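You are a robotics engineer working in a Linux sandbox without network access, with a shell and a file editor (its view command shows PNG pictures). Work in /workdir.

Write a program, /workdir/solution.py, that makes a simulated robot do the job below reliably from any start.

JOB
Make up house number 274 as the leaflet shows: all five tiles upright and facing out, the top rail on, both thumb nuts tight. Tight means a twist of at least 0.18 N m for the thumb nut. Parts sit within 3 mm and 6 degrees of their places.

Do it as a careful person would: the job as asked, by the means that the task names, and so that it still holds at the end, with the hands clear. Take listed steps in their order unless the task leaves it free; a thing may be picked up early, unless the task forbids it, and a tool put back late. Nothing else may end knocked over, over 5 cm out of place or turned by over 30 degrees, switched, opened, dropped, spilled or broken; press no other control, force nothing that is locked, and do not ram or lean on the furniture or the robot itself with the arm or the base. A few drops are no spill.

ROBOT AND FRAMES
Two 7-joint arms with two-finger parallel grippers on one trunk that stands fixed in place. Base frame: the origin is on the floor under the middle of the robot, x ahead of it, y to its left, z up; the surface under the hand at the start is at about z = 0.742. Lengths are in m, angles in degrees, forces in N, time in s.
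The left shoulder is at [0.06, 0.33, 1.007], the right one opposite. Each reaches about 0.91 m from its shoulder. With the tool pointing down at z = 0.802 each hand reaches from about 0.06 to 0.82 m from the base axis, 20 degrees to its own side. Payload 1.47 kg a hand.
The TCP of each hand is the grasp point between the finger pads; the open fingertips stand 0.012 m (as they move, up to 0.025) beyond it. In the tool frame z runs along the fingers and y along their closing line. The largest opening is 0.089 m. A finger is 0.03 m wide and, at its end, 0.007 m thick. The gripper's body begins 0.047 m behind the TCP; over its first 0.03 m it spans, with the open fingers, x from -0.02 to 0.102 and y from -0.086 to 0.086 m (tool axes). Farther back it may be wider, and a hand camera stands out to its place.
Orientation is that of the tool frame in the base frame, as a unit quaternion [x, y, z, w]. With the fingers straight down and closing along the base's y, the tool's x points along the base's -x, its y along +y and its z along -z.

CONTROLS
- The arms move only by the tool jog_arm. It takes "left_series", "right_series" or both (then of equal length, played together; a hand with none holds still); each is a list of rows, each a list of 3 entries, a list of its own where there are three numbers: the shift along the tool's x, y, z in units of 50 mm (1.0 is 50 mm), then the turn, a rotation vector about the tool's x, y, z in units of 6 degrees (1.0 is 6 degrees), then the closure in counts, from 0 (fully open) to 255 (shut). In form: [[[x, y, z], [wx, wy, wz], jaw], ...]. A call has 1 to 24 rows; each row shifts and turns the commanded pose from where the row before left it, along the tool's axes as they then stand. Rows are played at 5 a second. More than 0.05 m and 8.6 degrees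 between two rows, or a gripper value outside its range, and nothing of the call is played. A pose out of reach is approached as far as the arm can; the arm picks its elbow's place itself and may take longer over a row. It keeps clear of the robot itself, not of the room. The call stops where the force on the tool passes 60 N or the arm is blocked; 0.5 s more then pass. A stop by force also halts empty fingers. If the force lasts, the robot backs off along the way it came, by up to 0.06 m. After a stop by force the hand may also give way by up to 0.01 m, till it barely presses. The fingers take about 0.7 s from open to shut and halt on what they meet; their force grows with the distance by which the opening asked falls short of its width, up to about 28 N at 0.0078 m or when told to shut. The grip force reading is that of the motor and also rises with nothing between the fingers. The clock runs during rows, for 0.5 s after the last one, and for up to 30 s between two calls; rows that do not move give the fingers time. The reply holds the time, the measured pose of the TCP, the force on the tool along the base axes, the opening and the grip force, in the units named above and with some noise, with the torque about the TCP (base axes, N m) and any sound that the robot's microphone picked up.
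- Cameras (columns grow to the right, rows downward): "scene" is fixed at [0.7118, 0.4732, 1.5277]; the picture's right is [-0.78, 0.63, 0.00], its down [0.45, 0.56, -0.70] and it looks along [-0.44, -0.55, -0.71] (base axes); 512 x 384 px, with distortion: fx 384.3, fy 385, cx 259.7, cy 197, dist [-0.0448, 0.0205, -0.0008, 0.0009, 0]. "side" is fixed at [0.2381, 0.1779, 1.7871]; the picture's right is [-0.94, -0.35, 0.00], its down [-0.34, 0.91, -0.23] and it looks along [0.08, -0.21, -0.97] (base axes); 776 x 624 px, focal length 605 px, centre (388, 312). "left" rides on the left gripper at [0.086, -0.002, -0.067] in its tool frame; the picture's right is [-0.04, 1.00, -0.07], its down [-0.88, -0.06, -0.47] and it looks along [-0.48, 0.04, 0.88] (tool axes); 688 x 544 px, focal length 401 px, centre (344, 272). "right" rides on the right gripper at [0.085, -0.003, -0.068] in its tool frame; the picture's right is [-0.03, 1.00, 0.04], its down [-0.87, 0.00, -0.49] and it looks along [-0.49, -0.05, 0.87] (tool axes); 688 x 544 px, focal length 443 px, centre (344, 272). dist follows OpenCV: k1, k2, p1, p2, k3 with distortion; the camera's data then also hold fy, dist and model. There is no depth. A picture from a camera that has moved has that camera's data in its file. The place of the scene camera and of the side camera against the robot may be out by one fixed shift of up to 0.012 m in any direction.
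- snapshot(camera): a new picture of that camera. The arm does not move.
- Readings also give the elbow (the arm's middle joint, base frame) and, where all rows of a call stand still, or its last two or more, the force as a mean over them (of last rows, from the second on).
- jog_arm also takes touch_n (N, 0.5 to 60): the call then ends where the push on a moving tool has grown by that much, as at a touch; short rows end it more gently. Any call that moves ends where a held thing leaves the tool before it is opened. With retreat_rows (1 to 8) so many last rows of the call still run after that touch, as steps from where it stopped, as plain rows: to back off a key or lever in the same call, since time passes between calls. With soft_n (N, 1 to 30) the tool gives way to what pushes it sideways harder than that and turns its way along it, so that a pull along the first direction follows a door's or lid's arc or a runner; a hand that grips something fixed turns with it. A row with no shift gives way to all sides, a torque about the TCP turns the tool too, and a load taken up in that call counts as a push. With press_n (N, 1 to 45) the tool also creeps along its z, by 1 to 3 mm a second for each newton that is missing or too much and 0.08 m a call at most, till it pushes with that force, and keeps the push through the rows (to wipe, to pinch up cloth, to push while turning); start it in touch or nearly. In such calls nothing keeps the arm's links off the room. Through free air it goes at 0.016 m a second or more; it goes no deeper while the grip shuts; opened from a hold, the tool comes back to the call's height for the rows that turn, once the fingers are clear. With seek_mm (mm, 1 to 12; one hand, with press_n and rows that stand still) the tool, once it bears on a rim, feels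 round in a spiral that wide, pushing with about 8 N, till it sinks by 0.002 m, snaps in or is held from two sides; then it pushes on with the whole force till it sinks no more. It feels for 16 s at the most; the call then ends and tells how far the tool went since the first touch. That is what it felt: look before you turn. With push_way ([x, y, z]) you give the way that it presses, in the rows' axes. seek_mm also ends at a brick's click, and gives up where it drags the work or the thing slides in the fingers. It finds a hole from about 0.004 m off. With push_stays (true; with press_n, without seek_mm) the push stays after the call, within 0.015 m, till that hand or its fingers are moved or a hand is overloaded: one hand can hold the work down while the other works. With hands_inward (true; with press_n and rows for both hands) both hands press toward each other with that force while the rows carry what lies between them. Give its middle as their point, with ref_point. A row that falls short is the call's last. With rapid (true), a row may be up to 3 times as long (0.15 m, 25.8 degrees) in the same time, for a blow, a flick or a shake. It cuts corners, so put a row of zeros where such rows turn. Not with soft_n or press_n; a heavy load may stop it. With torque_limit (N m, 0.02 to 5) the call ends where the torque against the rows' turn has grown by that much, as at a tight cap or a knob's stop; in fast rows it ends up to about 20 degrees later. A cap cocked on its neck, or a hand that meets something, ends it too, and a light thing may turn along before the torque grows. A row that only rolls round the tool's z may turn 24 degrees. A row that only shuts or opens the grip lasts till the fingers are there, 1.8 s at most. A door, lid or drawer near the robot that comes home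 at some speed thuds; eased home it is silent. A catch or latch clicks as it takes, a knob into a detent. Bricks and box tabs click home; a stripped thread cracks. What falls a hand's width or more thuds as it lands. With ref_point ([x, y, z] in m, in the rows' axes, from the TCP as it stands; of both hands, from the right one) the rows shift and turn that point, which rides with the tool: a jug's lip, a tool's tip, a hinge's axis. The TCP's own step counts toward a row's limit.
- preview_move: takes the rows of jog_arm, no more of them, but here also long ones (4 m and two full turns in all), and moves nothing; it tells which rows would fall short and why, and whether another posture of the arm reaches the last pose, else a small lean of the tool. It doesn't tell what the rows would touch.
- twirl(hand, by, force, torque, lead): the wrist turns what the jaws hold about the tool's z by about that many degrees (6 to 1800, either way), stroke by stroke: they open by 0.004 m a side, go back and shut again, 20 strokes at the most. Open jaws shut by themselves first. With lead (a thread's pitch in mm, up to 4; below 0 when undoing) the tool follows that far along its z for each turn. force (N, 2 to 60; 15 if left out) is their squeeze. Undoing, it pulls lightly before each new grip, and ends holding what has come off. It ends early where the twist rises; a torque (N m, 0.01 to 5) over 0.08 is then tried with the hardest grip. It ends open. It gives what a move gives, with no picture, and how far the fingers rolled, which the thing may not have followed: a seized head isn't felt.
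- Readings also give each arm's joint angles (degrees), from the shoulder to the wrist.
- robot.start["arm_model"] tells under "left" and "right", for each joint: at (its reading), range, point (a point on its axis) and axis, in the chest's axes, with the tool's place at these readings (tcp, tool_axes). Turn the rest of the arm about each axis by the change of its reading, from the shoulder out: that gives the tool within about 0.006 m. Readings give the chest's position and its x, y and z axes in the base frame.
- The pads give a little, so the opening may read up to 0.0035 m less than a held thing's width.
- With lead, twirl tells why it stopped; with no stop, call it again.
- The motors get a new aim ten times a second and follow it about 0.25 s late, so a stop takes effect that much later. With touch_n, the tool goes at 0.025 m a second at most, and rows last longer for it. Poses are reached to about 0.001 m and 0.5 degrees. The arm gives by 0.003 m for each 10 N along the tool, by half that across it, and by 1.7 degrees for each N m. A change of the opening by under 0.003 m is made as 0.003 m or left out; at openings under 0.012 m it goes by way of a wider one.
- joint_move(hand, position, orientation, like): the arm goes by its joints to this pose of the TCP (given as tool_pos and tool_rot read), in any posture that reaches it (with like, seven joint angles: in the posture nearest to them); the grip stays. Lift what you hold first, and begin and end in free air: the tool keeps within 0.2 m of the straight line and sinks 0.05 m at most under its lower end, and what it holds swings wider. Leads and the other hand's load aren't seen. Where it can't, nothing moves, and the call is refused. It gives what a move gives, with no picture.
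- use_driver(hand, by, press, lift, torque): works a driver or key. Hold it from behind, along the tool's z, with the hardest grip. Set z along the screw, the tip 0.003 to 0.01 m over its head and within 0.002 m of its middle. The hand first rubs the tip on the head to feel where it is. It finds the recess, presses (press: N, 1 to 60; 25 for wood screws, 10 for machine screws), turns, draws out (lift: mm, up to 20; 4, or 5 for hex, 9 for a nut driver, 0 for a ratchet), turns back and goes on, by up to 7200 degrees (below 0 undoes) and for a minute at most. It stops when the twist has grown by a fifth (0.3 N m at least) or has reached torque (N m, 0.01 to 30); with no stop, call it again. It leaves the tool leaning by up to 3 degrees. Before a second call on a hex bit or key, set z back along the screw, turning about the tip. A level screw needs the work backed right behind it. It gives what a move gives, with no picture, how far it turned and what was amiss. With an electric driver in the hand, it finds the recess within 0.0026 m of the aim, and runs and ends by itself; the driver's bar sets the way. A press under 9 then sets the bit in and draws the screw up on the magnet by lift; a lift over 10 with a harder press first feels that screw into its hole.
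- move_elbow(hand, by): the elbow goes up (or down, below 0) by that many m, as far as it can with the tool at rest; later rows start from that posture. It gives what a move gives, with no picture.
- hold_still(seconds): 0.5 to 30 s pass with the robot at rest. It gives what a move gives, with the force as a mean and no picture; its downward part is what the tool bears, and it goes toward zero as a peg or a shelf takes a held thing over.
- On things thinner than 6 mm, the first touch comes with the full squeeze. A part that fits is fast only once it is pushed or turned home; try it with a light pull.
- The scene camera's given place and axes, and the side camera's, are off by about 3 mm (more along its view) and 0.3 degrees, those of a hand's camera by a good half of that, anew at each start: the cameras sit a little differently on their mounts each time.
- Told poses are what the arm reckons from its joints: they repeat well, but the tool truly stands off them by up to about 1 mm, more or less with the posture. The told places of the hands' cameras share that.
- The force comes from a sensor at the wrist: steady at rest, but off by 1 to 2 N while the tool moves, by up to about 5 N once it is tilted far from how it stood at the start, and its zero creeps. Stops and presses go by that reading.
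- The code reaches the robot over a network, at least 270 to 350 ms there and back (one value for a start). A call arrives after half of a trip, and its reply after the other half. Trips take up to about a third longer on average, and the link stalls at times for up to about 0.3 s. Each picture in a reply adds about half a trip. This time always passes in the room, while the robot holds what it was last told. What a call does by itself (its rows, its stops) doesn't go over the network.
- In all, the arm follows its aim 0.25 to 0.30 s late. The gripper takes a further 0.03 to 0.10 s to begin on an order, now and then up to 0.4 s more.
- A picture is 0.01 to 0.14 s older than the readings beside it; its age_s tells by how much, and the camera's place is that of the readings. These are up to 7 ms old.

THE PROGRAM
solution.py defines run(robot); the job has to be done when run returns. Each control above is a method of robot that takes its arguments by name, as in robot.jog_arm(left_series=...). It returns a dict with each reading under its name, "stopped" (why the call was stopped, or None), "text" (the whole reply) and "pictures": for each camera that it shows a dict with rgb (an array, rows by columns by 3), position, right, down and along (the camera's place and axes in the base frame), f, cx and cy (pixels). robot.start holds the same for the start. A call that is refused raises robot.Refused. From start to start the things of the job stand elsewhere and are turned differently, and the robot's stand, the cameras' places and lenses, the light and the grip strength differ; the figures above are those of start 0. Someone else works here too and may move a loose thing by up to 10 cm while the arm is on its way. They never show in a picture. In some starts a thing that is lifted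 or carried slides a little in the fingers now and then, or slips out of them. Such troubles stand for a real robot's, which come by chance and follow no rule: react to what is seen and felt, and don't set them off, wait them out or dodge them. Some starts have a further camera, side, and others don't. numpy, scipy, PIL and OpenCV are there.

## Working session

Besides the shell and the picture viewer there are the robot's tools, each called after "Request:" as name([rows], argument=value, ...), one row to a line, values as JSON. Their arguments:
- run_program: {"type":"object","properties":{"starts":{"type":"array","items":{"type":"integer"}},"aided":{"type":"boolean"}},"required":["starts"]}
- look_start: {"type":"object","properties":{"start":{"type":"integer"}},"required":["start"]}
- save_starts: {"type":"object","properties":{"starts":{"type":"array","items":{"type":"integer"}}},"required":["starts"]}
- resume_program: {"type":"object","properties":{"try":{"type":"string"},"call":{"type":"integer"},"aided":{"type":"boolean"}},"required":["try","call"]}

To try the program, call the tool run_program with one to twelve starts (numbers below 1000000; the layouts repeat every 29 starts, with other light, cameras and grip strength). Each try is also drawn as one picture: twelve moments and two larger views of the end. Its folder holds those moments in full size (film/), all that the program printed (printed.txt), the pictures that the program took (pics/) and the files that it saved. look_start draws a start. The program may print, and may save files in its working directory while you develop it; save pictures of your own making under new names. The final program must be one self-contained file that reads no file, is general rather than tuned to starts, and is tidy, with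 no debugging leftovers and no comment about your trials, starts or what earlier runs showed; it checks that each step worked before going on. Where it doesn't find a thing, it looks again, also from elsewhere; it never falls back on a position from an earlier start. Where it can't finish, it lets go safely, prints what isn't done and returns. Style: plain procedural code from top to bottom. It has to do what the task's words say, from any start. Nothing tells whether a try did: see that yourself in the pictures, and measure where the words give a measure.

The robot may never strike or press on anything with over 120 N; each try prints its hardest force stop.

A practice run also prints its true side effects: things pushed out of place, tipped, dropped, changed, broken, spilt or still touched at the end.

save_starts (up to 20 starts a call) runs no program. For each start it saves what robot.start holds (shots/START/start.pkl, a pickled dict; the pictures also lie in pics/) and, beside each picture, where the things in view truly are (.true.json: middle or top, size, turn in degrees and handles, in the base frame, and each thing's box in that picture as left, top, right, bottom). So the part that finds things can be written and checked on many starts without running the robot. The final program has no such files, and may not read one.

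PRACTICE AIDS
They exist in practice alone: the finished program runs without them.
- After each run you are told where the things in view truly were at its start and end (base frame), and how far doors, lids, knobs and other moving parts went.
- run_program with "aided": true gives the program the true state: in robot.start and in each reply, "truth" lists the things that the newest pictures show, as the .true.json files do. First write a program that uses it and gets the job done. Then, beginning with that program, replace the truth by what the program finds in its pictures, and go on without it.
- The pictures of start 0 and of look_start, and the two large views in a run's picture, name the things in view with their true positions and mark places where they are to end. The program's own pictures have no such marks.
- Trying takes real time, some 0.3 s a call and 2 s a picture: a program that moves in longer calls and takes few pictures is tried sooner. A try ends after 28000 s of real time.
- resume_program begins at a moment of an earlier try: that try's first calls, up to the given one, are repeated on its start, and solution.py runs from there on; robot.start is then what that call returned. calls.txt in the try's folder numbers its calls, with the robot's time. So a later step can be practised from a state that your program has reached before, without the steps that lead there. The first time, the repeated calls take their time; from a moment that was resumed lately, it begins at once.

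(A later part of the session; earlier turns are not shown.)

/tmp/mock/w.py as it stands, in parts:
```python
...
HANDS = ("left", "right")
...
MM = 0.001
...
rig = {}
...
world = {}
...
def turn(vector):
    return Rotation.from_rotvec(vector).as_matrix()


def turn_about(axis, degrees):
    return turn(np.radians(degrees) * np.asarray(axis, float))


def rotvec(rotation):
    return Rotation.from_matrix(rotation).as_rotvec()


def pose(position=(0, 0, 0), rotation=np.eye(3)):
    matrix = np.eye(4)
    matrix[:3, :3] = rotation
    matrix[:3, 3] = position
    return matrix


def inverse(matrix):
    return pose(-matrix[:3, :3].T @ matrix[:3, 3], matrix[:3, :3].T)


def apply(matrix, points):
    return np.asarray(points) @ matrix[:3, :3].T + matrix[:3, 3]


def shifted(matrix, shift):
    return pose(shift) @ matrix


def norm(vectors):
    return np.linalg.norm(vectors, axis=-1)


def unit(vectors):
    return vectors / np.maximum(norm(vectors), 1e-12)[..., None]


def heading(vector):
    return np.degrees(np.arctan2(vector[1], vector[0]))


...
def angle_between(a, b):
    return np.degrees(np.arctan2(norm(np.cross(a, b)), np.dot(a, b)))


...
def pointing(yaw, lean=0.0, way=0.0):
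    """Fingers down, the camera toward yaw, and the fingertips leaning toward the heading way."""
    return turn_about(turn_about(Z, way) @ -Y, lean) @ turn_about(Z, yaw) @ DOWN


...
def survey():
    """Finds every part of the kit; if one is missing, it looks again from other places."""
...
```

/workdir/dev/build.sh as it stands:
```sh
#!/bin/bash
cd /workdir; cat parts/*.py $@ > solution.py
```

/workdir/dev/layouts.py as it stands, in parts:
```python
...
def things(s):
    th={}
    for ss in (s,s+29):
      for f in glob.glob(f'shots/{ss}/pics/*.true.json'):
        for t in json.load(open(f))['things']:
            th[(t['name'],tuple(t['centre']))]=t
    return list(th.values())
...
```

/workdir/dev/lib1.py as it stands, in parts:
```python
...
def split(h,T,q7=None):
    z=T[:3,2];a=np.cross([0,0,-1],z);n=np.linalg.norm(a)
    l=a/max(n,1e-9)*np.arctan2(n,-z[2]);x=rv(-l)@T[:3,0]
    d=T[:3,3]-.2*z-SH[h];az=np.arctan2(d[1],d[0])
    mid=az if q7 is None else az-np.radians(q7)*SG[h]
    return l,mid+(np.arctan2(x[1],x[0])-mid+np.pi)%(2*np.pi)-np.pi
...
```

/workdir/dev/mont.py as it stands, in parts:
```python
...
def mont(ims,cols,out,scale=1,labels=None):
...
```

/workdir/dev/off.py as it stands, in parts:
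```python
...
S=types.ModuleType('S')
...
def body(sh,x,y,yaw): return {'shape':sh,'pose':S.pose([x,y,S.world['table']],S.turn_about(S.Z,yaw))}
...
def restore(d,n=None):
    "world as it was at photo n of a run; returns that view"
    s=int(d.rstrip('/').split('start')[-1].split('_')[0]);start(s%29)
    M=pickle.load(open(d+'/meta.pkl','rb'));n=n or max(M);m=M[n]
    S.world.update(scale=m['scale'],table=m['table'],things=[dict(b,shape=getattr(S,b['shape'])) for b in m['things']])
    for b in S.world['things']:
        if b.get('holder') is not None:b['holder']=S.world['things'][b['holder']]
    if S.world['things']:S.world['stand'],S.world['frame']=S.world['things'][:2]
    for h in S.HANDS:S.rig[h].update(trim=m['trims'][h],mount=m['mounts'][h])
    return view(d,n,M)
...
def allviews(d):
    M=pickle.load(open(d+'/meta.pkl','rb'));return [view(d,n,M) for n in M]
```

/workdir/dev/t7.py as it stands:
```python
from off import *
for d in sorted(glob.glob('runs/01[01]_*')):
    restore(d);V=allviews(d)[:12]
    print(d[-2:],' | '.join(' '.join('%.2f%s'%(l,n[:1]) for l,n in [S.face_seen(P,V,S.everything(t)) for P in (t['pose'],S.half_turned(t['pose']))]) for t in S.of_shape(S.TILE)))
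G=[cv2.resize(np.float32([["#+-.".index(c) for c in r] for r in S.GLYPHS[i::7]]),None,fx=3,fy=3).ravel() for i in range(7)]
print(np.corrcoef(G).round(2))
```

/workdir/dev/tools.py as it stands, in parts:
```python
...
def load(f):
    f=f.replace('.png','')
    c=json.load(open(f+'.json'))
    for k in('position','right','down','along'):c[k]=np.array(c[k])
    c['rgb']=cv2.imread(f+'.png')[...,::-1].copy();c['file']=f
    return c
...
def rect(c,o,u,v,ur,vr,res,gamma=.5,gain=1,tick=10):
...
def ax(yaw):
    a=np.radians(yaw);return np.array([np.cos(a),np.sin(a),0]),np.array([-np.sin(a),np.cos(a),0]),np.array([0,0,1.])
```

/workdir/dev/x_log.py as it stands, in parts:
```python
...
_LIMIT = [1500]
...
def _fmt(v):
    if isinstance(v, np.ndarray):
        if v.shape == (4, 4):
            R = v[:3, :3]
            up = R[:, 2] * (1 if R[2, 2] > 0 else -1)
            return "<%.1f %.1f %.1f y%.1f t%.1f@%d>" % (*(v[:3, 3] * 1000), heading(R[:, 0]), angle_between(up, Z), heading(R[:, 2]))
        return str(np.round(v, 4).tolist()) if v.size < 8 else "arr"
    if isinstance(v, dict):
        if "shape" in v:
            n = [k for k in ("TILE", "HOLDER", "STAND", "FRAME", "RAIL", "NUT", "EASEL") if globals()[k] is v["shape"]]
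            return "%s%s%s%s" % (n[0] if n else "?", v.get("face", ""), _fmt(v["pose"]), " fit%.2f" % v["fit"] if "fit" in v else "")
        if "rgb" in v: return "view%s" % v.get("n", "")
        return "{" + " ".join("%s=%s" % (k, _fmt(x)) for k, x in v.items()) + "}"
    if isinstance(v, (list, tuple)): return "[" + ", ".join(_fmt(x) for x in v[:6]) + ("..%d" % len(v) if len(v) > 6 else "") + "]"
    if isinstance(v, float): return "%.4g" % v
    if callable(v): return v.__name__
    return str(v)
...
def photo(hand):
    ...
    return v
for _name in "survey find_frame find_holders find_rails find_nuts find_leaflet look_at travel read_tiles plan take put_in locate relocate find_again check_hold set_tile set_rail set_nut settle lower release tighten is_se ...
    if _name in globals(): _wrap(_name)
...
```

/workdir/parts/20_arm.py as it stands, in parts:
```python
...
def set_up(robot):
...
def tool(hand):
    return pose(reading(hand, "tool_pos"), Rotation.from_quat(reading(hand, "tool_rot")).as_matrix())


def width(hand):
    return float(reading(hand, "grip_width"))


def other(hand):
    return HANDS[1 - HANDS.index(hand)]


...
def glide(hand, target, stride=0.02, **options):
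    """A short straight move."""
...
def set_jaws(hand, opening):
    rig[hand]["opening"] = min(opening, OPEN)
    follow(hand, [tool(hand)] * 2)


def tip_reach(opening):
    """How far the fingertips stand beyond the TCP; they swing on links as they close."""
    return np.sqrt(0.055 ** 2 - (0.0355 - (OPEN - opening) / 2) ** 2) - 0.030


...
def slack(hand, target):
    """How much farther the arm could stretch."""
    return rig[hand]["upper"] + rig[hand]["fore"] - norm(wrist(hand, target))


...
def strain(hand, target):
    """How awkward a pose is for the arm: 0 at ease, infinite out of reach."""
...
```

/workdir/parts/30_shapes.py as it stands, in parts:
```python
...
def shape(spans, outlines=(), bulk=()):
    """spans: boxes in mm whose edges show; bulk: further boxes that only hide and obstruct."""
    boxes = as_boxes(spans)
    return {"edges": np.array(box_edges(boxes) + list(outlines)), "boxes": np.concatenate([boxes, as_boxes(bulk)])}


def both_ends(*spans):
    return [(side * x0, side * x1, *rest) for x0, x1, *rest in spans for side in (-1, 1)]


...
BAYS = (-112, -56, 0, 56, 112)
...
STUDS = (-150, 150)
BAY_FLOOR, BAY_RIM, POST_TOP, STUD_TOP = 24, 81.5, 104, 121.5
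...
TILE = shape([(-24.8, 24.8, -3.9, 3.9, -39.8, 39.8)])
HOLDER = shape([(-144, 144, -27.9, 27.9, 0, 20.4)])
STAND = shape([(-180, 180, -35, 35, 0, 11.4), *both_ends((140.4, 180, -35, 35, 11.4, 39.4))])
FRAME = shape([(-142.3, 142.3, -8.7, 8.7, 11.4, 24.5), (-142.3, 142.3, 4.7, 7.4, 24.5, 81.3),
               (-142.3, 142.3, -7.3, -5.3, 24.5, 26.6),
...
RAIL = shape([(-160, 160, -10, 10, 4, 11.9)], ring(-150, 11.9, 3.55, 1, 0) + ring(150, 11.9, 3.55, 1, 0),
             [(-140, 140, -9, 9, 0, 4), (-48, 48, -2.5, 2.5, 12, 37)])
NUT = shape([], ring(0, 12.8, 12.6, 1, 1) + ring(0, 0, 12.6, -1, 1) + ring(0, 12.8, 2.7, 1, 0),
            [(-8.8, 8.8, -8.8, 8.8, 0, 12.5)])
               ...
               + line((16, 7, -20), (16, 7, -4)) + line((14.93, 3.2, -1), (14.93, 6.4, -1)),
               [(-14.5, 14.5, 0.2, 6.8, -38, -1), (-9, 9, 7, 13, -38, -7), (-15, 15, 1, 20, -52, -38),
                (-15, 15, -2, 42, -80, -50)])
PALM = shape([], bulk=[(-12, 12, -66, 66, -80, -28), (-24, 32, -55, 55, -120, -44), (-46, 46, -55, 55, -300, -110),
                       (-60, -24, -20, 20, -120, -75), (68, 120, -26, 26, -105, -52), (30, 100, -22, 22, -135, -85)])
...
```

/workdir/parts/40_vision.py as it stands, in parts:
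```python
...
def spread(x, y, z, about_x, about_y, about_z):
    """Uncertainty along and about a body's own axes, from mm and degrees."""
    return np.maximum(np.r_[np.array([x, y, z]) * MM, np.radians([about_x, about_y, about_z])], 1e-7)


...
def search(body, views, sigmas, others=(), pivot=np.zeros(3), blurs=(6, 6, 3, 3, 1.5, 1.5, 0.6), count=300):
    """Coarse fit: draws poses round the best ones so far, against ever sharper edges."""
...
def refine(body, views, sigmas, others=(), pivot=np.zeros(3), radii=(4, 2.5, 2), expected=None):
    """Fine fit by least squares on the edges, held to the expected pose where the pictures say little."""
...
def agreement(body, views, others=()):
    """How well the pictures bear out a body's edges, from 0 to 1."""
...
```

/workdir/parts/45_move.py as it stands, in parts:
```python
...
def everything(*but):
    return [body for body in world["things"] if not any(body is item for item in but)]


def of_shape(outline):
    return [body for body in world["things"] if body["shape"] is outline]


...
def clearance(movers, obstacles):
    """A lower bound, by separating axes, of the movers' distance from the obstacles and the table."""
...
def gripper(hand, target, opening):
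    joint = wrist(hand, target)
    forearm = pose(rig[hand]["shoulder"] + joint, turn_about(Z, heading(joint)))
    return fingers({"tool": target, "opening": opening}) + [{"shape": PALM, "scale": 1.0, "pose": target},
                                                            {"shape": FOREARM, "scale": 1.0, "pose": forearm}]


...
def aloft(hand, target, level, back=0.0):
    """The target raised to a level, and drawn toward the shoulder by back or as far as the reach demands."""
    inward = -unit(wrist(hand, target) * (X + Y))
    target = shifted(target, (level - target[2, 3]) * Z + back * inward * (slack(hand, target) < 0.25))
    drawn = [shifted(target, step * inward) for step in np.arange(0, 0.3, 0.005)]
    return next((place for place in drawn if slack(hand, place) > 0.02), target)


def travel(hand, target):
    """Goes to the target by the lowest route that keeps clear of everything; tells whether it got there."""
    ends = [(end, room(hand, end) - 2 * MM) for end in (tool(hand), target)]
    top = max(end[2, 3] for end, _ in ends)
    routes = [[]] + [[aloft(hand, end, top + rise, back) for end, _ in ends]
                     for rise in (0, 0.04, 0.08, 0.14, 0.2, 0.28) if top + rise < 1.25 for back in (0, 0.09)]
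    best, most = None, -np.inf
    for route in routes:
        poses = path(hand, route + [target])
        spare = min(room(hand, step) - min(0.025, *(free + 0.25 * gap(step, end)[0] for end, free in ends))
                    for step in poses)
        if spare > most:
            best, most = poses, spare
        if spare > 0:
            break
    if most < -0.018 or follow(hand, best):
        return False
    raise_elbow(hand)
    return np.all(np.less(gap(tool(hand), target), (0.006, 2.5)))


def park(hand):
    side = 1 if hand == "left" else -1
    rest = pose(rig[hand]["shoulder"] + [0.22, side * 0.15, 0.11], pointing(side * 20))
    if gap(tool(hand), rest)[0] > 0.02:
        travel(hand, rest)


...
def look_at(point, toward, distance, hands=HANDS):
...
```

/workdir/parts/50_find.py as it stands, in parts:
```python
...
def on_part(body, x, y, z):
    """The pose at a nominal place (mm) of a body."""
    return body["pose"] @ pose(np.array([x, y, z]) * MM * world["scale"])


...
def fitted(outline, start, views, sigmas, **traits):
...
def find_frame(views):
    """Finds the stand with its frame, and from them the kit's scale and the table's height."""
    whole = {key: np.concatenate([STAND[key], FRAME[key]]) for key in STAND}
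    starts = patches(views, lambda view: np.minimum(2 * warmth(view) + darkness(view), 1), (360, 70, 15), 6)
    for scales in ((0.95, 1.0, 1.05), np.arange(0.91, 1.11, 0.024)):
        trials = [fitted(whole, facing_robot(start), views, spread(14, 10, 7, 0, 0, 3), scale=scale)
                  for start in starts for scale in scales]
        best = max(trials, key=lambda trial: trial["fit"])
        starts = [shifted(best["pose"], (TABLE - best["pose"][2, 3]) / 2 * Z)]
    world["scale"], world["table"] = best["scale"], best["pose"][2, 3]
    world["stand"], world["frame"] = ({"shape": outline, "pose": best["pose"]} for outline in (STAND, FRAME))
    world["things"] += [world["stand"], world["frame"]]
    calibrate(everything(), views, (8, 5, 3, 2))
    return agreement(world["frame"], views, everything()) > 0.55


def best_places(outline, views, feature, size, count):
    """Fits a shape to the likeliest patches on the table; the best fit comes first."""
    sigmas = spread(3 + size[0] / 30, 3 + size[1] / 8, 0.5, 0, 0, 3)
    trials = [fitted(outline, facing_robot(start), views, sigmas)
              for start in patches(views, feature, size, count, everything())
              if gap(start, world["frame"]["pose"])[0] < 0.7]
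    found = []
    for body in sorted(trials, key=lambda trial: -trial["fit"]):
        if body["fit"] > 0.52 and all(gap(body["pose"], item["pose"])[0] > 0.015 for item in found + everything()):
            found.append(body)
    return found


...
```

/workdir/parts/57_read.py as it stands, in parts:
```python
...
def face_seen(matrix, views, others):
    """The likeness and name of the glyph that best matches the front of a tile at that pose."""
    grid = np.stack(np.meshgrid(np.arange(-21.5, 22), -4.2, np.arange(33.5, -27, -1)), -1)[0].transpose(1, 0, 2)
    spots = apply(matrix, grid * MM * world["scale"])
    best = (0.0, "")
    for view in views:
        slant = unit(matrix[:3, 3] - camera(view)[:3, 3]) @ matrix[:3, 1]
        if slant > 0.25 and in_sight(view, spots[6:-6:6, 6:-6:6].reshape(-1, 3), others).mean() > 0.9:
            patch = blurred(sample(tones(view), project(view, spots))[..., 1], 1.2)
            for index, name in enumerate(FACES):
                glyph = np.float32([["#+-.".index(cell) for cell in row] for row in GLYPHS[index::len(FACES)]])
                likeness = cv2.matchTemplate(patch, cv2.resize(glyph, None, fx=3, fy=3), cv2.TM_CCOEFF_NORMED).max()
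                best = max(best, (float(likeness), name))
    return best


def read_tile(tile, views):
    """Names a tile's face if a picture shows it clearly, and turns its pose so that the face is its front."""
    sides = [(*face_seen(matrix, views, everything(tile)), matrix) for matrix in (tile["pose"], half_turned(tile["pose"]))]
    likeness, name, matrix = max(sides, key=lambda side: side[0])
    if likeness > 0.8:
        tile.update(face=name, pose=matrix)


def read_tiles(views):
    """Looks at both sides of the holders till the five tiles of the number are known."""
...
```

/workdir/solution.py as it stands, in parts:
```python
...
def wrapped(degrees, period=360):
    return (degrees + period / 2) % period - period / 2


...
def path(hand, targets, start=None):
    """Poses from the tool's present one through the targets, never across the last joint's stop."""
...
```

```bash
cd /workdir && python3 - <<'E'
s=open('parts/57_read.py').read()
s=s.replace('''[..., 1], 1.2)
''','''[..., 1], 1.2)
            patch /= np.percentile(patch, 88, axis=1, keepdims=True)
''')
open('parts/57_read.py','w').write(s)
s=open('parts/30_shapes.py').read()
s=s.replace('''STAND = shape([(-180, 180, -35, 35, 0, 11.4), *both_ends((140.4, 180, -35, 35, 11.4, 39.4))])
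FRAME = shape([(-142.3,''','''FRAME = shape([(-180, 180, -35, 35, 0, 11.4), *both_ends((140.4, 180, -35, 35, 11.4, 39.4)),
               (-142.3,''')
open('parts/30_shapes.py','w').write(s)
s=open('parts/50_find.py').read()
s=s.replace('''    whole = {key: np.concatenate([STAND[key], FRAME[key]]) for key in STAND}
''','').replace("fitted(whole,","fitted(FRAME,").replace('''    world["stand"], world["frame"] = ({"shape": outline, "pose": best["pose"]} for outline in (STAND, FRAME))
    world["things"] += [world["stand"], world["frame"]]
''','''    world["frame"] = {"shape": FRAME, "pose": best["pose"]}
    world["things"] += [world["frame"]]
''').replace('world["stand"]','world["frame"]')
open('parts/50_find.py','w').write(s)
s=open('parts/45_move.py').read()
s=s.replace("min(0.025, *(free","min(0.02, *(free").replace("most < -0.018","most < -0.016")
open('parts/45_move.py','w').write(s)
s=open('dev/x_log.py').read().replace('"STAND", ','').replace("line_up match","line_up still_there see_in_hand see_frame let_go sink insert_tile lay_rail start_nut")
open('dev/x_log.py','w').write(s)
s=open('dev/off.py').read()
s=s.replace("getattr(S,b['shape'])","getattr(S,b['shape'].replace('STAND','FRAME'))").replace("S.world['stand'],S.world['frame']=S.world['things'][:2]","S.world['frame']=S.world['things'][0]")
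open('dev/off.py','w').write(s)
E
OMP_NUM_THREADS=1 timeout 550 python3 dev/t7.py | sed -n '1p;5p;7p'
cat > parts/60_handle.py <<'E'
# ---------------------------------------------------------------- choosing a hold

def grip(low, yaw, lean, across, spare, cost=0.0, cant=0):
    """A way to hold a part: the tool's pose in the part's axes, the fingers' lowest corner at the height low.

    across is the part's width between the pads and spare what they open beyond it; all lengths in mm.
    """
    across *= MM * world["scale"]
    slant = np.radians(lean)
    tip = np.array([11 * np.sin(2 * slant), 0, low * world["scale"] + 15 * abs(np.sin(slant))]) * MM
    hold = pose(rotation=turn_about(Z, yaw)) @ pose(tip, turn_about(X, cant) @ pointing(0, lean)) @ pose(-tip_reach(across) * Z)
    return {"hold": hold, "width": across, "opening": across + spare * MM, "cost": cost + (lean / 28) ** 2 + (cant / 2.5) ** 2}


def grips(body):
    if body["shape"] is TILE:
        return [grip(low, yaw + half, lean, across, spare, cost) for half in (0, 180) for lean in range(-60, 61, 10)
                for low, yaw, across, spare, cost in ((21, 0, 8, 18, 0), (24, 90, 50, 8, 2))]
    if body["shape"] is RAIL:
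        return [grip(2.5, 0, lean, 20, 16, cant=cant) for lean in range(-40, 41, 10) for cant in range(-12, 13, 3)]
    return [grip(2, 0, lean, 24.6, 12) for lean in range(-20, 61, 10)]


def alike(body, matrix):
    """All poses in which the part is the same as in this one."""
    step = 15 if body["shape"] is NUT else 180 if body["shape"] is RAIL else 360
    return [matrix @ pose(rotation=turn_about(Z, yaw)) for yaw in range(0, 360, step)]


def fits(hand, target, opening, body):
    """Whether the gripper has room at the target, apart from the body that it is to hold."""
    parts = gripper(hand, target, opening)
    return clearance(parts[:2], everything(body)) > 1.5 * MM and clearance(parts[2:], everything(body)) > 6 * MM


def easiest(hand, body, way, places, opening, drops=(0,)):
    """Of the places, the one at which the hand holds the body most easily: cost, place, height of letting go."""
    rises = (0, 0.03, 0.09 if len(drops) > 1 else 0.035)
    costs = [max(strain(hand, shifted(place @ way["hold"], rise * Z)) for rise in rises[::2]) for place in places]
    for index in np.argsort(costs)[:np.isfinite(costs).sum()]:
        for drop in drops:
            if all(fits(hand, shifted(places[index] @ way["hold"], max(rise, drop) * Z), opening, body) for rise in rises):
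                return costs[index] + 60 * drop, places[index], drop
    return np.inf, None, 0


def plan(body, start, goals):
    """The easiest way to take a body from the pose start to one of the goals in a single hold."""
    best = {"cost": np.inf}
    drops = np.arange(0, 0.036, 0.004) if body["shape"] is TILE else (0,)
    ends = [place for goal in goals for place in alike(body, goal)]
    for way, hand in itertools.product(sorted(grips(body), key=lambda way: way["cost"]), HANDS):
        if way["cost"] < best["cost"]:
            taking, place, _ = easiest(hand, body, way, alike(body, start), way["opening"])
            if way["cost"] + taking < best["cost"]:
                leaving, goal, drop = easiest(hand, body, way, ends, way["width"] + 5 * MM, drops)
                if way["cost"] + taking + leaving < best["cost"]:
                    best = dict(way, cost=way["cost"] + taking + leaving, hand=hand, start=place, goal=goal, drop=drop)
    return best


# ---------------------------------------------------------------- handling a part

def settle(hand, target, spots=((0, 0, 0),), within=0.5 * MM, tries=3):
    """Corrects the tool's pose till the spots (tool axes) are level with where the target puts them."""
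    for attempt in range(tries + 1):
        error = norm((apply(tool(hand), spots) - apply(target, spots)) * [1, 1, 0.4]).max()
        if error < within * (1 + 0.15 * attempt) or attempt == tries:
            return error
        step = inverse(tool(hand)) @ target
        gain = 1.0 if error > 1.5 * MM else 0.7
        glide(hand, tool(hand) @ pose(gain * step[:3, 3], turn(gain * rotvec(step[:3, :3]))))


def still_there(body, views):
    """Refits a resting body to new pictures; False if they don't show it about where it was."""
    sigmas = spread(2, 2, 0.4, 1.5, 0, 2) if body["shape"] is TILE else spread(2, 2, 0.3, 0, 0, 0.7)
    trial = dict(body)
    search(trial, views, sigmas, everything(body), blurs=(3, 3, 1.5, 0.6))
    refine(trial, views, sigmas, everything(body), expected=body["pose"])
    body["fit"] = agreement(trial, views, everything(body))
    if body["fit"] > 0.4:
        move_with_tiles(body, trial["pose"])
    return body["fit"] > 0.4


def move_with_tiles(body, matrix):
    for tile in of_shape(TILE):
        if tile["holder"] is body:
            tile["pose"] = matrix @ inverse(body["pose"]) @ tile["pose"]
    body["pose"] = matrix


def find_again(body):
    raise RuntimeError("a part is lost")


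def holds(move):
    return -4.5 * MM < width(move["hand"]) - move["width"] < 3 * MM


def let_go(hand):
    rig[hand]["held"] = None
    set_jaws(hand, max(width(hand) + 7 * MM, 14 * MM))


def take(body, move):
    """Takes hold of the body as the move says and lifts it; tells whether the hand has it."""
    hand = move["hand"]
    body["pose"] = move["start"]
    park(other(hand))
    rig[hand]["opening"] = move["opening"]
    above = body["pose"] @ move["hold"]
    if not travel(hand, aloft(hand, above, above[2, 3] + 0.05)):
        return False
    for rise in (0.025, 0):
        if not still_there(body, [photo(hand)]) or glide(hand, shifted(body["pose"] @ move["hold"], rise * Z), 0.005, touch_n=6):
            return False
    if not still_there(body, [photo(hand)]):
        return False
    settle(hand, body["pose"] @ move["hold"], within=0.7 * MM)
    set_jaws(hand, 0)
    if not holds(move):
        return False
    rig[hand]["held"], body["holder"] = body, None
    glide(hand, shifted(tool(hand), 0.035 * Z), 0.009)
    return holds(move)


def see_in_hand(body, move, view):
    """Refits a held body; between the pads it can only slide and pivot."""
    closing = np.round(np.abs(move["hold"][:3, 1]))
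    sigmas = spread(*(2.5 - 2.2 * closing), *(0.3 + 2.2 * closing))
    pivot = apply(move["hold"], (tip_reach(move["width"]) - 8 * MM) * Z)
    search(body, [view], sigmas, everything(body), pivot)
    refine(body, [view], sigmas, everything(body), pivot)
    body["fit"] = agreement(body, [view], everything(body))
    return body["fit"] > 0.35


def see_frame(views):
    frame = world["frame"]
    refine(frame, views, spread(1, 1, 0.2, 0, 0, 0.05), everything())
    return agreement(frame, views, everything())


def line_up(body, move, rise, spots, **options):
    """Looks at the held body and the frame, and brings the body straight above its place."""
    hand = move["hand"]
    view = photo(hand)
    seen = see_in_hand(body, move, view)
    seat = inverse(world["frame"]["pose"]) @ move["goal"]
    see_frame([view])
    move["goal"] = world["frame"]["pose"] @ seat
    hold = inverse(body["pose"]) @ tool(hand)
    settle(hand, shifted(move["goal"] @ hold, rise * Z), apply(inverse(hold), np.array(spots) * MM * world["scale"]), **options)
    return seen and holds(move)


def sink(body, move, rise, stride, touch):
    """Lowers the held body till it is rise above its place or touches; returns how high it is then."""
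    hand = move["hand"]
    glide(hand, shifted(tool(hand), (move["goal"][2, 3] + rise - body["pose"][2, 3]) * Z), stride, touch_n=touch)
    return body["pose"][2, 3] - move["goal"][2, 3]


def lift(hand, by):
    glide(hand, shifted(tool(hand), by * Z))


E
cat > parts/70_job.py <<'E'
# ---------------------------------------------------------------- the steps of the leaflet

def insert_tile(tile, move):
    hand = move["hand"]
    rim = (BAY_RIM - BAY_FLOOR) * MM * world["scale"]
    corners = [(-25, 0, -40), (25, 0, -40)]
    if not travel(hand, shifted(move["goal"] @ move["hold"], (rim + 0.035) * Z)):
        return False
    line_up(tile, move, rim + 0.008, corners, tries=1)
    for attempt in range(3):
        line_up(tile, move, rim + 0.004, corners)
        if sink(tile, move, rim - 0.01, 0.002, 4) < rim - 0.007:
            sink(tile, move, move["drop"], 0.005, 6)
            let_go(hand)
            tile["pose"] = move["goal"]
            lift(hand, 0.045)
            photo(hand)
            return True
        lift(hand, 0.008)
    return False


def lay_rail(rail, move):
    hand = move["hand"]
    tips = (STUD_TOP - POST_TOP) * MM * world["scale"]
    holes = [(x, 0, 4) for x in STUDS]
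    if not travel(hand, shifted(move["goal"] @ move["hold"], (tips + 0.018) * Z)):
        return False
    line_up(rail, move, tips + 0.008, holes, tries=1)
    for attempt in range(3):
        line_up(rail, move, tips + 0.004, holes, within=0.4 * MM, tries=8)
        if sink(rail, move, -0.001, 0.0015, 5) < 0.004:
            let_go(hand)
            rail["pose"] = move["goal"]
            lift(hand, 0.05)
            photo(hand)
            return True
        lift(hand, 0.008)
    return False


E
cat > dev/x_1.py <<'E'
def _save():
    photo('left')
def run(robot):
    set_up(robot)
    read_tiles(survey())
    for bay in (0,4,1,2,3):
        goal = on_part(world["frame"], BAYS[bay], -0.3, BAY_FLOOR + 40)
        tile, move = min(((t, plan(t, t["pose"], [goal])) for t in of_shape(TILE) if t.get("face") == NUMBER[bay] and t["holder"]), key=lambda o: o[1]["cost"])
        if not (take(tile, move) and insert_tile(tile, move)): print("tile", bay); return
    rail = of_shape(RAIL)[0]
    move = plan(rail, rail["pose"], [on_part(world["frame"], 0, 0, POST_TOP - 4)])
    if not (take(rail, move) and lay_rail(rail, move)): print("rail"); return
    for x in STUDS:
        for s in (1,-1):
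            look_at(on_part(world["frame"], x*.8, 0, 110)[:3,3], unit(s*world["frame"]["pose"][:3,1]+.7*Z), .17)
    _save()
_LIMIT[0] = 700
E
bash dev/build.sh dev/x_log.py dev/x_1.py
cat > dev/t8.py <<'E'
from off import *
for d in sorted(glob.glob('runs/01[01]_*')):
    restore(d);del S.world['things'][1];V=allviews(d)[:12];t0=time.time();o=[]
    for t in S.of_shape(S.TILE):S.read_tile(t,V)
    def sh(m):
        if m['cost']==np.inf:return 'NONE'
        H=m['hold'];return '%s%d/%d%s c%.0f s%d%s'%(m['hand'][0],m['width']*1000,S.angle_between(H[:3,2],-S.Z)+.5,' cant%d'%round(np.degrees(np.arcsin(H[2,1]))) if abs(H[2,1])>.01 else '',m['cost'],1000*S.slack(m['hand'],m['goal']@H),' d%d'%(m['drop']*1000) if m['drop'] else '')
    F=S.world['frame']
    for bay in (0,4,1,2,3):
        g=S.on_part(F,S.BAYS[bay],-.3,64)
        t,m=min(((t,S.plan(t,t['pose'],[g])) for t in S.of_shape(S.TILE) if t.get('face')==S.NUMBER[bay] and t['holder']),key=lambda o:o[1]['cost']);o.append(sh(m));t.update(pose=g,holder=None)
    r=S.of_shape(S.RAIL)[0];g=S.on_part(F,0,0,100);o.append('R '+sh(S.plan(r,r['pose'],[g])));r['pose']=g
    N=sorted(S.of_shape(S.NUT),key=lambda n:(S.inverse(F['pose'])@n['pose'])[0,3])
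    for n,x in zip(N,S.STUDS):o.append('N '+sh(S.plan(n,n['pose'],[S.on_part(F,x,0,112.5)])))
    print(d[-2:],' | '.join(o),round(time.time()-t0))
E
OMP_NUM_THREADS=1 timeout 550 python3 dev/t8.py
```

```text
28 0.00 0.181 | 0.98s 0.192 | 0.972 0.037 | 0.955 0.334 | 0.161 0.94s | 0.234 0.974 | 0.989 0.082 | 0.294 0.927
44 0.271 0.974 | 0.261 0.98s | 0.979 0.244 | 0.262 0.982 | 0.981 0.072 | 0.44s 0.98s | 0.212 0.977 | 0.975 0.132
48 0.437 0.954 | 0.972 0.09s | 0.969 0.15s | 0.917 0.115 | 0.00 0.35s | 0.314 0.97s | 0.117 0.97s | 0.965 0.295
28 NONE | NONE | l50/50 c7 s68 d16 | NONE | NONE | R NONE | N l24/30 c2 s50 | N r24/30 c1 s83 1
29 l8/0 c0 s146 | r8/0 c4 s271 | l8/0 c0 s111 | r8/20 c1 s267 | r8/20 c2 s218 | R r21/3 cant-3 c1 s213 | N l26/0 c0 s160 | N r26/0 c0 s268 1
42 l7/10 c1 s177 | NONE | l7/10 c2 s134 | l7/10 c0 s89 | l7/20 c1 s78 | R l19/20 c1 s122 | N l24/40 c2 s285 | N r24/50 c4 s38 1
43 r7/10 c0 s268 | r7/20 c1 s211 | r7/20 c3 s259 | r7/10 c0 s268 | r7/0 c0 s258 | R NONE | N r23/10 c0 s259 | N r23/0 c0 s227 1
44 l7/10 c2 s161 | NONE | l7/10 c2 s113 | NONE | l48/40 c9 s21 d16 | R NONE | N l23/0 c0 s148 | N NONE 1
47 NONE | r8/30 c5 s25 | l8/40 c4 s40 | l8/50 c6 s34 | r50/20 c6 s68 d16 | R l20/40 c5 s23 | N l25/20 c1 s88 | N r25/20 c1 s90 1
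48 NONE | r7/40 c6 s17 | l48/40 c5 s78 d16 | l48/40 c5 s61 d16 | NONE | R NONE | N l23/30 c1 s66 | N r23/20 c1 s56 1
50 l8/10 c2 s155 | NONE | r51/30 c5 s61 d16 | l8/20 c3 s94 | NONE | R l20/20 c1 s92 | N l25/0 c0 s143 | N r25/40 c3 s39 1
55 l7/0 c0 s132 | NONE | l7/0 c0 s82 | r47/20 c7 s55 d16 | l47/50 c10 s19 d16 | R l19/30 c2 s146 | N l23/0 c0 s159 | N r23/40 c2 s72 1
```

```bash
cd /workdir && python3 - <<'E'
s=open('dev/t8.py').read()
s=s.replace("for d in sorted","""_p=S.plan
def pl(b,st,gs):
    m=_p(b,st,gs)
    if m['cost']==np.inf and os.environ.get('V'):
        drops=np.arange(0,.036,.004) if b['shape'] is S.TILE else (0,)
        def nm(h,w):H=w['hold'];return '%s%d/%d@%d'%(h[0],w['width']*1000,S.angle_between(H[:3,2],-S.Z)+.5,S.heading(H[:3,2]))
        A=sorted((S.easiest(h,b,w,S.alike(b,st),w['opening'])[0]+w['cost'],nm(h,w)) for h in S.HANDS for w in S.grips(b))
        B=sorted((S.easiest(h,b,w,S.alike(b,gs[0]),w['width']+.005,drops)[0]+w['cost'],nm(h,w)) for h in S.HANDS for w in S.grips(b))
        print('   ',gs[0][:2,3],'start',[n for c,n in A if c<99][:5],sum(c<99 for c,n in A),'goal',[n for c,n in B if c<99][:5],sum(c<99 for c,n in B))
    return m
S.plan=pl
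for d in sorted""",1)
open('dev/t8.py','w').write(s)
E
V=1 OMP_NUM_THREADS=1 timeout 550 python3 dev/t8.py | tr -d "'" | cut -c1-170 | sed 's/|.*//'
```

```text
    [0.814 0.072] start [r8/0@0, r8/0@0, r8/10@0, r8/10@180, r8/10@180] 48 goal [] 0
    [0.814 0.072] start [l8/0@0, l8/0@0, l8/10@0, l8/10@0, l8/10@180] 34 goal [] 0
    [ 0.801 -0.154] start [l8/0@0, l8/0@0, l8/10@0, l8/10@0, l8/10@180] 34 goal [r50/20@89] 1
    [ 0.808 -0.041] start [r8/10@0, l8/10@180, l8/10@180, l8/20@180, r8/20@0] 53 goal [r50/40@89, r50/50@89, l50/50@89, r50/30@89, r50/40@89] 14
    [ 0.805 -0.097] start [l8/0@0, l8/0@0, l8/10@0, l8/10@180, l8/10@180] 41 goal [r50/40@89, r50/30@89, r50/50@89, r50/60@89, l50/50@89] 8
    [ 0.808 -0.041] start [r20/20@0, r20/20@180, r20/30@0, r20/30@180, r20/10@0] 9 goal [r20/41@-13] 1
28 NONE 
29 l8/0 c0 s146 
    [0.788 0.101] start [r7/10@180, r7/10@180, r7/20@180, r7/20@180, r7/0@0] 28 goal [l7/30@0, l7/40@0, l7/50@0, l7/30@0, l7/20@0] 8
42 l7/10 c1 s177 
    [ 0.504 -0.408] start [] 0 goal [r18/0@0, r18/10@0, r18/10@180, r18/20@0, r18/20@180] 63
43 r7/10 c0 s268 
    [ 0.782 -0.006] start [r7/0@0, r7/10@0, r7/10@180, r7/0@0, r7/10@180] 38 goal [l7/40@0, l7/30@0, l7/50@0, l7/60@0, r48/30@89] 5
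    [0.705 0.07 ] start [r7/0@0, r7/10@180, r7/20@180, r7/10@180, r7/0@0] 32 goal [l7/20@0, l7/10@0, l7/30@0, l7/40@0, l7/20@0] 25
    [0.705 0.071] start [] 0 goal [l19/10@0, l19/20@0, l19/30@0, l19/10@16, l19/20@-8] 69
    [ 0.808 -0.032] start [] 0 goal [r23/40@0, r23/30@0, l23/40@0, r23/50@0, l23/50@0] 7
44 l7/10 c2 s161 
    [0.736 0.095] start [r8/0@0, r8/0@0, l8/10@180, r8/10@0, r8/10@180] 54 goal [l8/30@0, l8/30@0, l8/40@0, l8/40@0, l8/20@0] 10
    [0.736 0.095] start [r8/0@0, r8/0@0, r8/10@0, r8/10@0, r8/10@180] 47 goal [l8/30@0, l8/30@0, l8/40@0, l8/40@0, l8/20@0] 10
47 NONE 
    [0.807 0.117] start [r7/0@0, r7/0@0, r7/10@0, r7/10@0, r7/10@180] 53 goal [l48/30@89, l48/20@89] 2
    [0.807 0.117] start [r7/0@0, r7/0@0, r7/10@0, r7/10@0, r7/10@180] 43 goal [l48/30@89, l48/20@89] 2
    [ 0.788 -0.044] start [l7/0@0, l7/0@0, l7/10@0, l7/10@0, l7/10@180] 32 goal [r48/40@89, r48/30@89, r48/50@89, l48/50@89, l48/40@89] 13
    [0.795 0.009] start [r19/10@0, r19/20@0, r19/20@180, r19/10@180, l19/20@0] 16 goal [r19/41@-10, r19/41@-13, r19/32@-19] 3
48 NONE 
    [0.8   0.014] start [l8/0@0, r8/0@0, r8/0@0, l8/10@0, l8/10@180] 67 goal [l8/40@0, l8/50@0, l8/30@0, l8/60@0, l8/40@0] 6
    [0.76  0.055] start [r8/0@0, r8/10@180, r8/10@0, r8/20@180, r8/10@180] 36 goal [l8/30@0, l8/40@0, l8/20@0, l8/50@0, l8/30@0] 17
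50 l8/10 c2 s155 
    [ 0.773 -0.008] start [r7/0@0, r7/10@0, r7/10@180, r7/20@180, r7/10@180] 36 goal [l7/40@0, l7/30@0, l7/50@0, l7/60@0, r47/40@89] 8
55 l7/0 c0 s132 
```

```bash
cd /workdir && timeout 400 python3 dev/mock.py 0 2>&1 | tail -3; tail -3 /tmp/mock/log.txt | cut -c1-200; grep -c while solution.py
```

```text
  File "solution.py", line 1036, in find_again
    raise RuntimeError("a part is lost")
RuntimeError: a part is lost
 >still_there HOLDER<311.3 95.3 742.4 y-83.9 t0.0@12> fit0.77 [view30]   [t39 r20]
 <still_there False HOLDER<311.3 95.3 742.4 y-83.9 t0.0@12> fit0.00
 >find_again HOLDER<311.3 95.3 742.4 y-83.9 t0.0@12> fit0.00   [t39 r20]
0
```

```bash
cd /workdir && cat > /tmp/q.py <<'E'
import sys;sys.path.insert(0,'/workdir/dev')
from off import *
restore('runs/011_start44');del S.world['things'][1]
for n in S.of_shape(S.NUT)+S.of_shape(S.RAIL):print(n['pose'][:3,3],n['fit'],S.world['table'])
for s in range(29):
    T=things(s);F=[t for t in T if 'frame' in t['name']];R=[t for t in T if 'rail' in t['name']][0]
    u,v,_=ax(R['yaw']);c=np.array(R['centre']);o=[s]
    if F:
        fu,fv,_=ax(F[0]['yaw']);d=c-F[0]['centre'];o+=['frame along %d across %d ang %d'%(d@fu*1000,d@fv*1000,S.wrapped(R['yaw']-F[0]['yaw'],180))]
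    for t in T:
        d=np.array(t['centre'])-c
        if t['name'].split()[1:2] in(['one'],['nine'],['five']) and abs(d@u)<.12 and abs(d@v)<.1:o.append((t['name'].split()[1],int(d@u*1000),int(d@v*1000)))
    print(*o)
E
python3 /tmp/q.py; cat runs/005_start0/solution.py | tail -25; ls runs/005_start0/pics/*.png | xargs -n1 basename | tr '\n' ' '
```

```text
[0.474 0.162 0.733] 0.8160551772599581 0.7327676057188951
[ 0.877 -0.091  0.731] 0.7721041980633627 0.7327676057188951
[0.605 0.066 0.731] 0.7396386946080484 0.7327676057188951
0 frame along 58 across -114 ang -10 ('one', -3, -74)
1 frame along 57 across -106 ang -3
2 frame along -115 across -55 ang 1
3 frame along 43 across -121 ang -5
4 frame along -115 across -120 ang -7 ('nine', 36, -91)
5 frame along 46 across -96 ang -18 ('one', 85, -81)
6 frame along -52 across -109 ang 6
7 frame along 43 across -87 ang 7
8 frame along 40 across -106 ang 0
9 frame along -47 across -161 ang 1
10 frame along -76 across -104 ang 3 ('nine', 86, 86) ('one', -86, 68)
11 frame along 60 across -126 ang -5
12
13 frame along 105 across -126 ang -13
14 frame along -55 across -70 ang -9
15 frame along -67 across -74 ang -7
16 frame along -85 across -103 ang -9
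17 frame along 5 across -77 ang -7
18 ('five', 70, -75)
19 ('one', 92, -95)
20 frame along 0 across -116 ang 9
21
22 frame along 9 across -118 ang -3 ('one', -37, 85)
23 frame along 23 across -70 ang -10 ('one', 98, -91)
24 frame along 102 across -114 ang 1 ('one', 16, -84)
25 frame along -41 across -98 ang 1 ('one', 106, -94)
26 frame along 130 across -119 ang 6
27 frame along -153 across -70 ang -1
28 ('nine', -114, -73)
    ca=np.array([-.33,0,.944])
    return mk(np.array(target)-R@(np.array([.086,0,-.067])+ca*dist),R)
def run(robot):
    upd(robot.start)
    go(robot,'left',mk([.35,.4,1.12],ori(0,10)))
    h='right'
    go(robot,h,mk([.45,-.3,1.12],ori(0,29)))
    T=mk([.5,-.2,1.0],ori(90))
    for i in range(4): go(robot,h,T)
    for i in range(8):
        r=upd(robot.jog_arm(right_series=[[[.004 if i<4 else -.004,0,0],[0,0,0],0]]));print(r['right_tool_pos'])
    for p,R in (([.75,-.5,.95],ori(0)),([.86,-.5,.95],ori(0,30)),([.9,-.5,.95],ori(0,45)),([.9,-.5,.95],ori(0,45)),([.9,-.5,.95],ori(0,45)),([.85,-.5,.95],ori(30,45,30)),([.85,-.5,.95],ori(-30,45,-30)),([.6,-.5,1.],ori(-170)),([.6,-.5,1.],ori(140)),([.28,-.33,1.],ori(0)),([.28,-.33,1.],ori(-90)),([.28,-.33,.93],ori(160))):
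        go(robot,h,mk(p,R))
    # gripper pictures
    go(robot,h,mk([.45,-.1,1.1],ori(0)))
    go(robot,'left',aim('left',[.45,-.1,1.11],ori(-90,85,-90),.26));robot.snapshot(camera='left')
    go(robot,h,mk([.45,-.1,1.1],ori(-90)));robot.snapshot(camera='left');robot.snapshot(camera='right')
    for j in (110,190):
        S['jaw'][h]=j;go(robot,h,mk([.45,-.1,1.1],ori(-90)));robot.hold_still(seconds=1);robot.snapshot(camera='left');robot.snapshot(camera='right')
    S['jaw'][h]=0
    go(robot,h,mk([.3,-.5,1.1],ori(0)))
    h='left'
    go(robot,h,aim(h,[.42,-.03,.75],ori(-100,75,-100),.30));robot.snapshot(camera='left')
    go(robot,h,mk([.4,.05,1.0],ori(0)))
    go(robot,h,aim(h,[.42,-.04,.75],ori(40,-15,40),.27));robot.snapshot(camera='left')
000_left.png 000_right.png 000_scene.png 000_side.png 045_left.png 047_left.png 048_right.png 052_left.png 053_right.png 057_left.png 058_right.png 062_left.png 066_left.png 
```

```bash
cd /workdir && cat > /tmp/q.py <<'E'
import sys;sys.path.insert(0,'/workdir/dev')
from off import *
ims=[]
for n in('045','047','052','057'):
    c=load(f'runs/005_start0/pics/{n}_left')
    ims.append(rect(c,[.45,-.1,1.1],[1,0,0],[0,0,1],(-100,100),(-30,170),2.2,gamma=.5,tick=20))
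mont(ims,4,'pics/m.png',1)
E
python3 /tmp/q.py
```

```text
(no output)
```

View /workdir/pics/m.png

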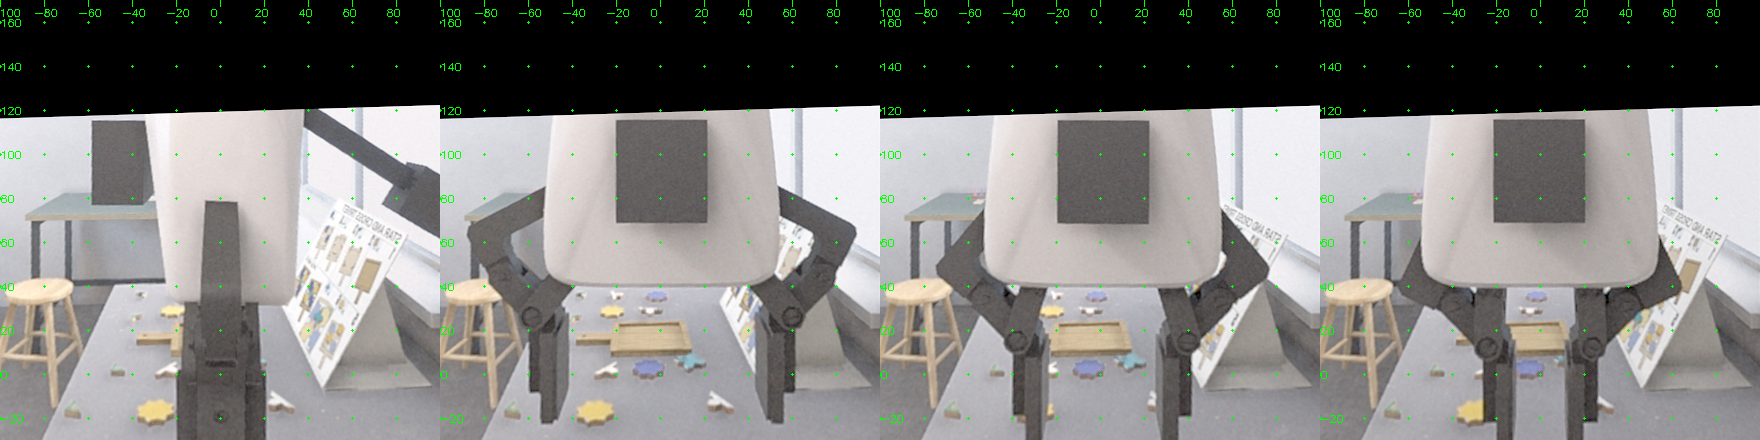

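```bash
cd /workdir
python3 - <<'E'
s=open('parts/30_shapes.py').read()
s=s.replace("(-15, 15, 1, 20, -52, -38),\n                (-15, 15, -2, 42, -80, -50)])","(-15, 15, 1, 20, -70, -38),\n                (-9, 9, 10, 37, -70, -52), (-7, 7, 10, 51, -100, -63)])")
s=s.replace("[(-12, 12, -66, 66, -80, -28), (-24, 32, -55, 55, -120, -44), ","[(-24, 32, -52, 52, -120, -46), ")
open('parts/30_shapes.py','w').write(s)
s=open('parts/50_find.py').read()
s=s.replace("3 + size[1] / 8, 0.5, 0, 0, 3)","3 + size[1] / 8, 0, 0, 0, 3)")
open('parts/50_find.py','w').write(s)
s=open('parts/60_handle.py').read()
s=s.replace("spread(2, 2, 0.4, 1.5, 0, 2) if body[\"shape\"] is TILE else spread(2, 2, 0.3, 0, 0, 0.7)","spread(2, 2, 0, 1, 0, 1.5) if body[\"shape\"] is TILE else spread(2, 2, 0, 0, 0, 0.7)")
s=s.replace("np.arange(0, 0.036, 0.004)","np.arange(0, 0.041, 0.004)").replace("grip(2.5, 0, lean, 20, 16,","grip(2.5, 0, lean, 20, 9,")
open('parts/60_handle.py','w').write(s)
E
bash dev/build.sh dev/x_log.py dev/x_1.py; python3 -c "exec(open('solution.py').read().split('import time as _time')[0])" && grep -c while solution.py
```

```text
0
```

Request:
run_program(starts=[37])

```text
start 37: the program ran to its end; ended at 357 s after 192 calls; force stops 0; side effects: sign rail is still touched; picture: runs/012_start37/film.png
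truly, at the start (base frame, m): sprig tile middle [0.34, 0.124, 0.792], turned 84.0 degrees; number two tile middle [0.347, 0.198, 0.792], turned 84.0 degrees; number seven tile middle [0.343, -0.206, 0.792], turned 97.0 degrees; number four tile middle [0.352, -0.28, 0.792], turned -82.0 degrees; sprig tile middle [0.325, -0.024, 0.792], turned -95.0 degrees; top rail middle [0.437, -0.173, 0.762], turned -90.0 degrees; thumb nut middle [0.468, 0.184, 0.75], turned 11.0 degrees; thumb nut middle [0.503, -0.41, 0.75], turned -163.0 degrees; number one tile middle [0.334, -0.132, 0.792], turned -83.0 degrees; sign frame middle [0.543, -0.132, 0.812], turned -90.0 degrees; number nine tile middle [0.333, 0.05, 0.792], turned -96.0 degrees; slotted holder middle [0.336, 0.087, 0.754], turned -96.0 degrees; slotted holder middle [0.347, -0.243, 0.754], turned -83.0 degrees; number five tile middle [0.36, -0.354, 0.792], turned -83.0 degrees; leaflet middle [0.766, -0.007, 0.881], turned -103.0 degrees
truly, at the end (base frame, m): sprig tile middle [0.542, -0.248, 0.809], turned -90.0 degrees; number two tile middle [0.543, -0.076, 0.809], turned -91.0 degrees; number seven tile middle [0.543, -0.133, 0.809], turned -90.0 degrees; number four tile middle [0.543, -0.19, 0.809], turned -90.0 degrees; sprig tile middle [0.543, -0.017, 0.809], turned -90.0 degrees; top rail middle [0.542, -0.111, 0.884], turned -90.0 degrees; thumb nut middle [0.468, 0.184, 0.75], turned 11.0 degrees; thumb nut middle [0.503, -0.41, 0.75], turned -163.0 degrees; sign frame middle [0.543, -0.133, 0.812], turned -90.0 degrees; number one tile middle [0.334, -0.132, 0.792], turned -83.0 degrees; leaflet middle [0.766, -0.007, 0.881], turned -103.0 degrees; slotted holder middle [0.347, -0.243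, 0.754], turned -83.0 degrees; number nine tile middle [0.333, 0.05, 0.792], turned -96.0 degrees; slotted holder middle [0.336, 0.087, 0.754], turned -96.0 degrees; number five tile middle [0.36, -0.354, 0.792], turned -83.0 degrees
rail
```

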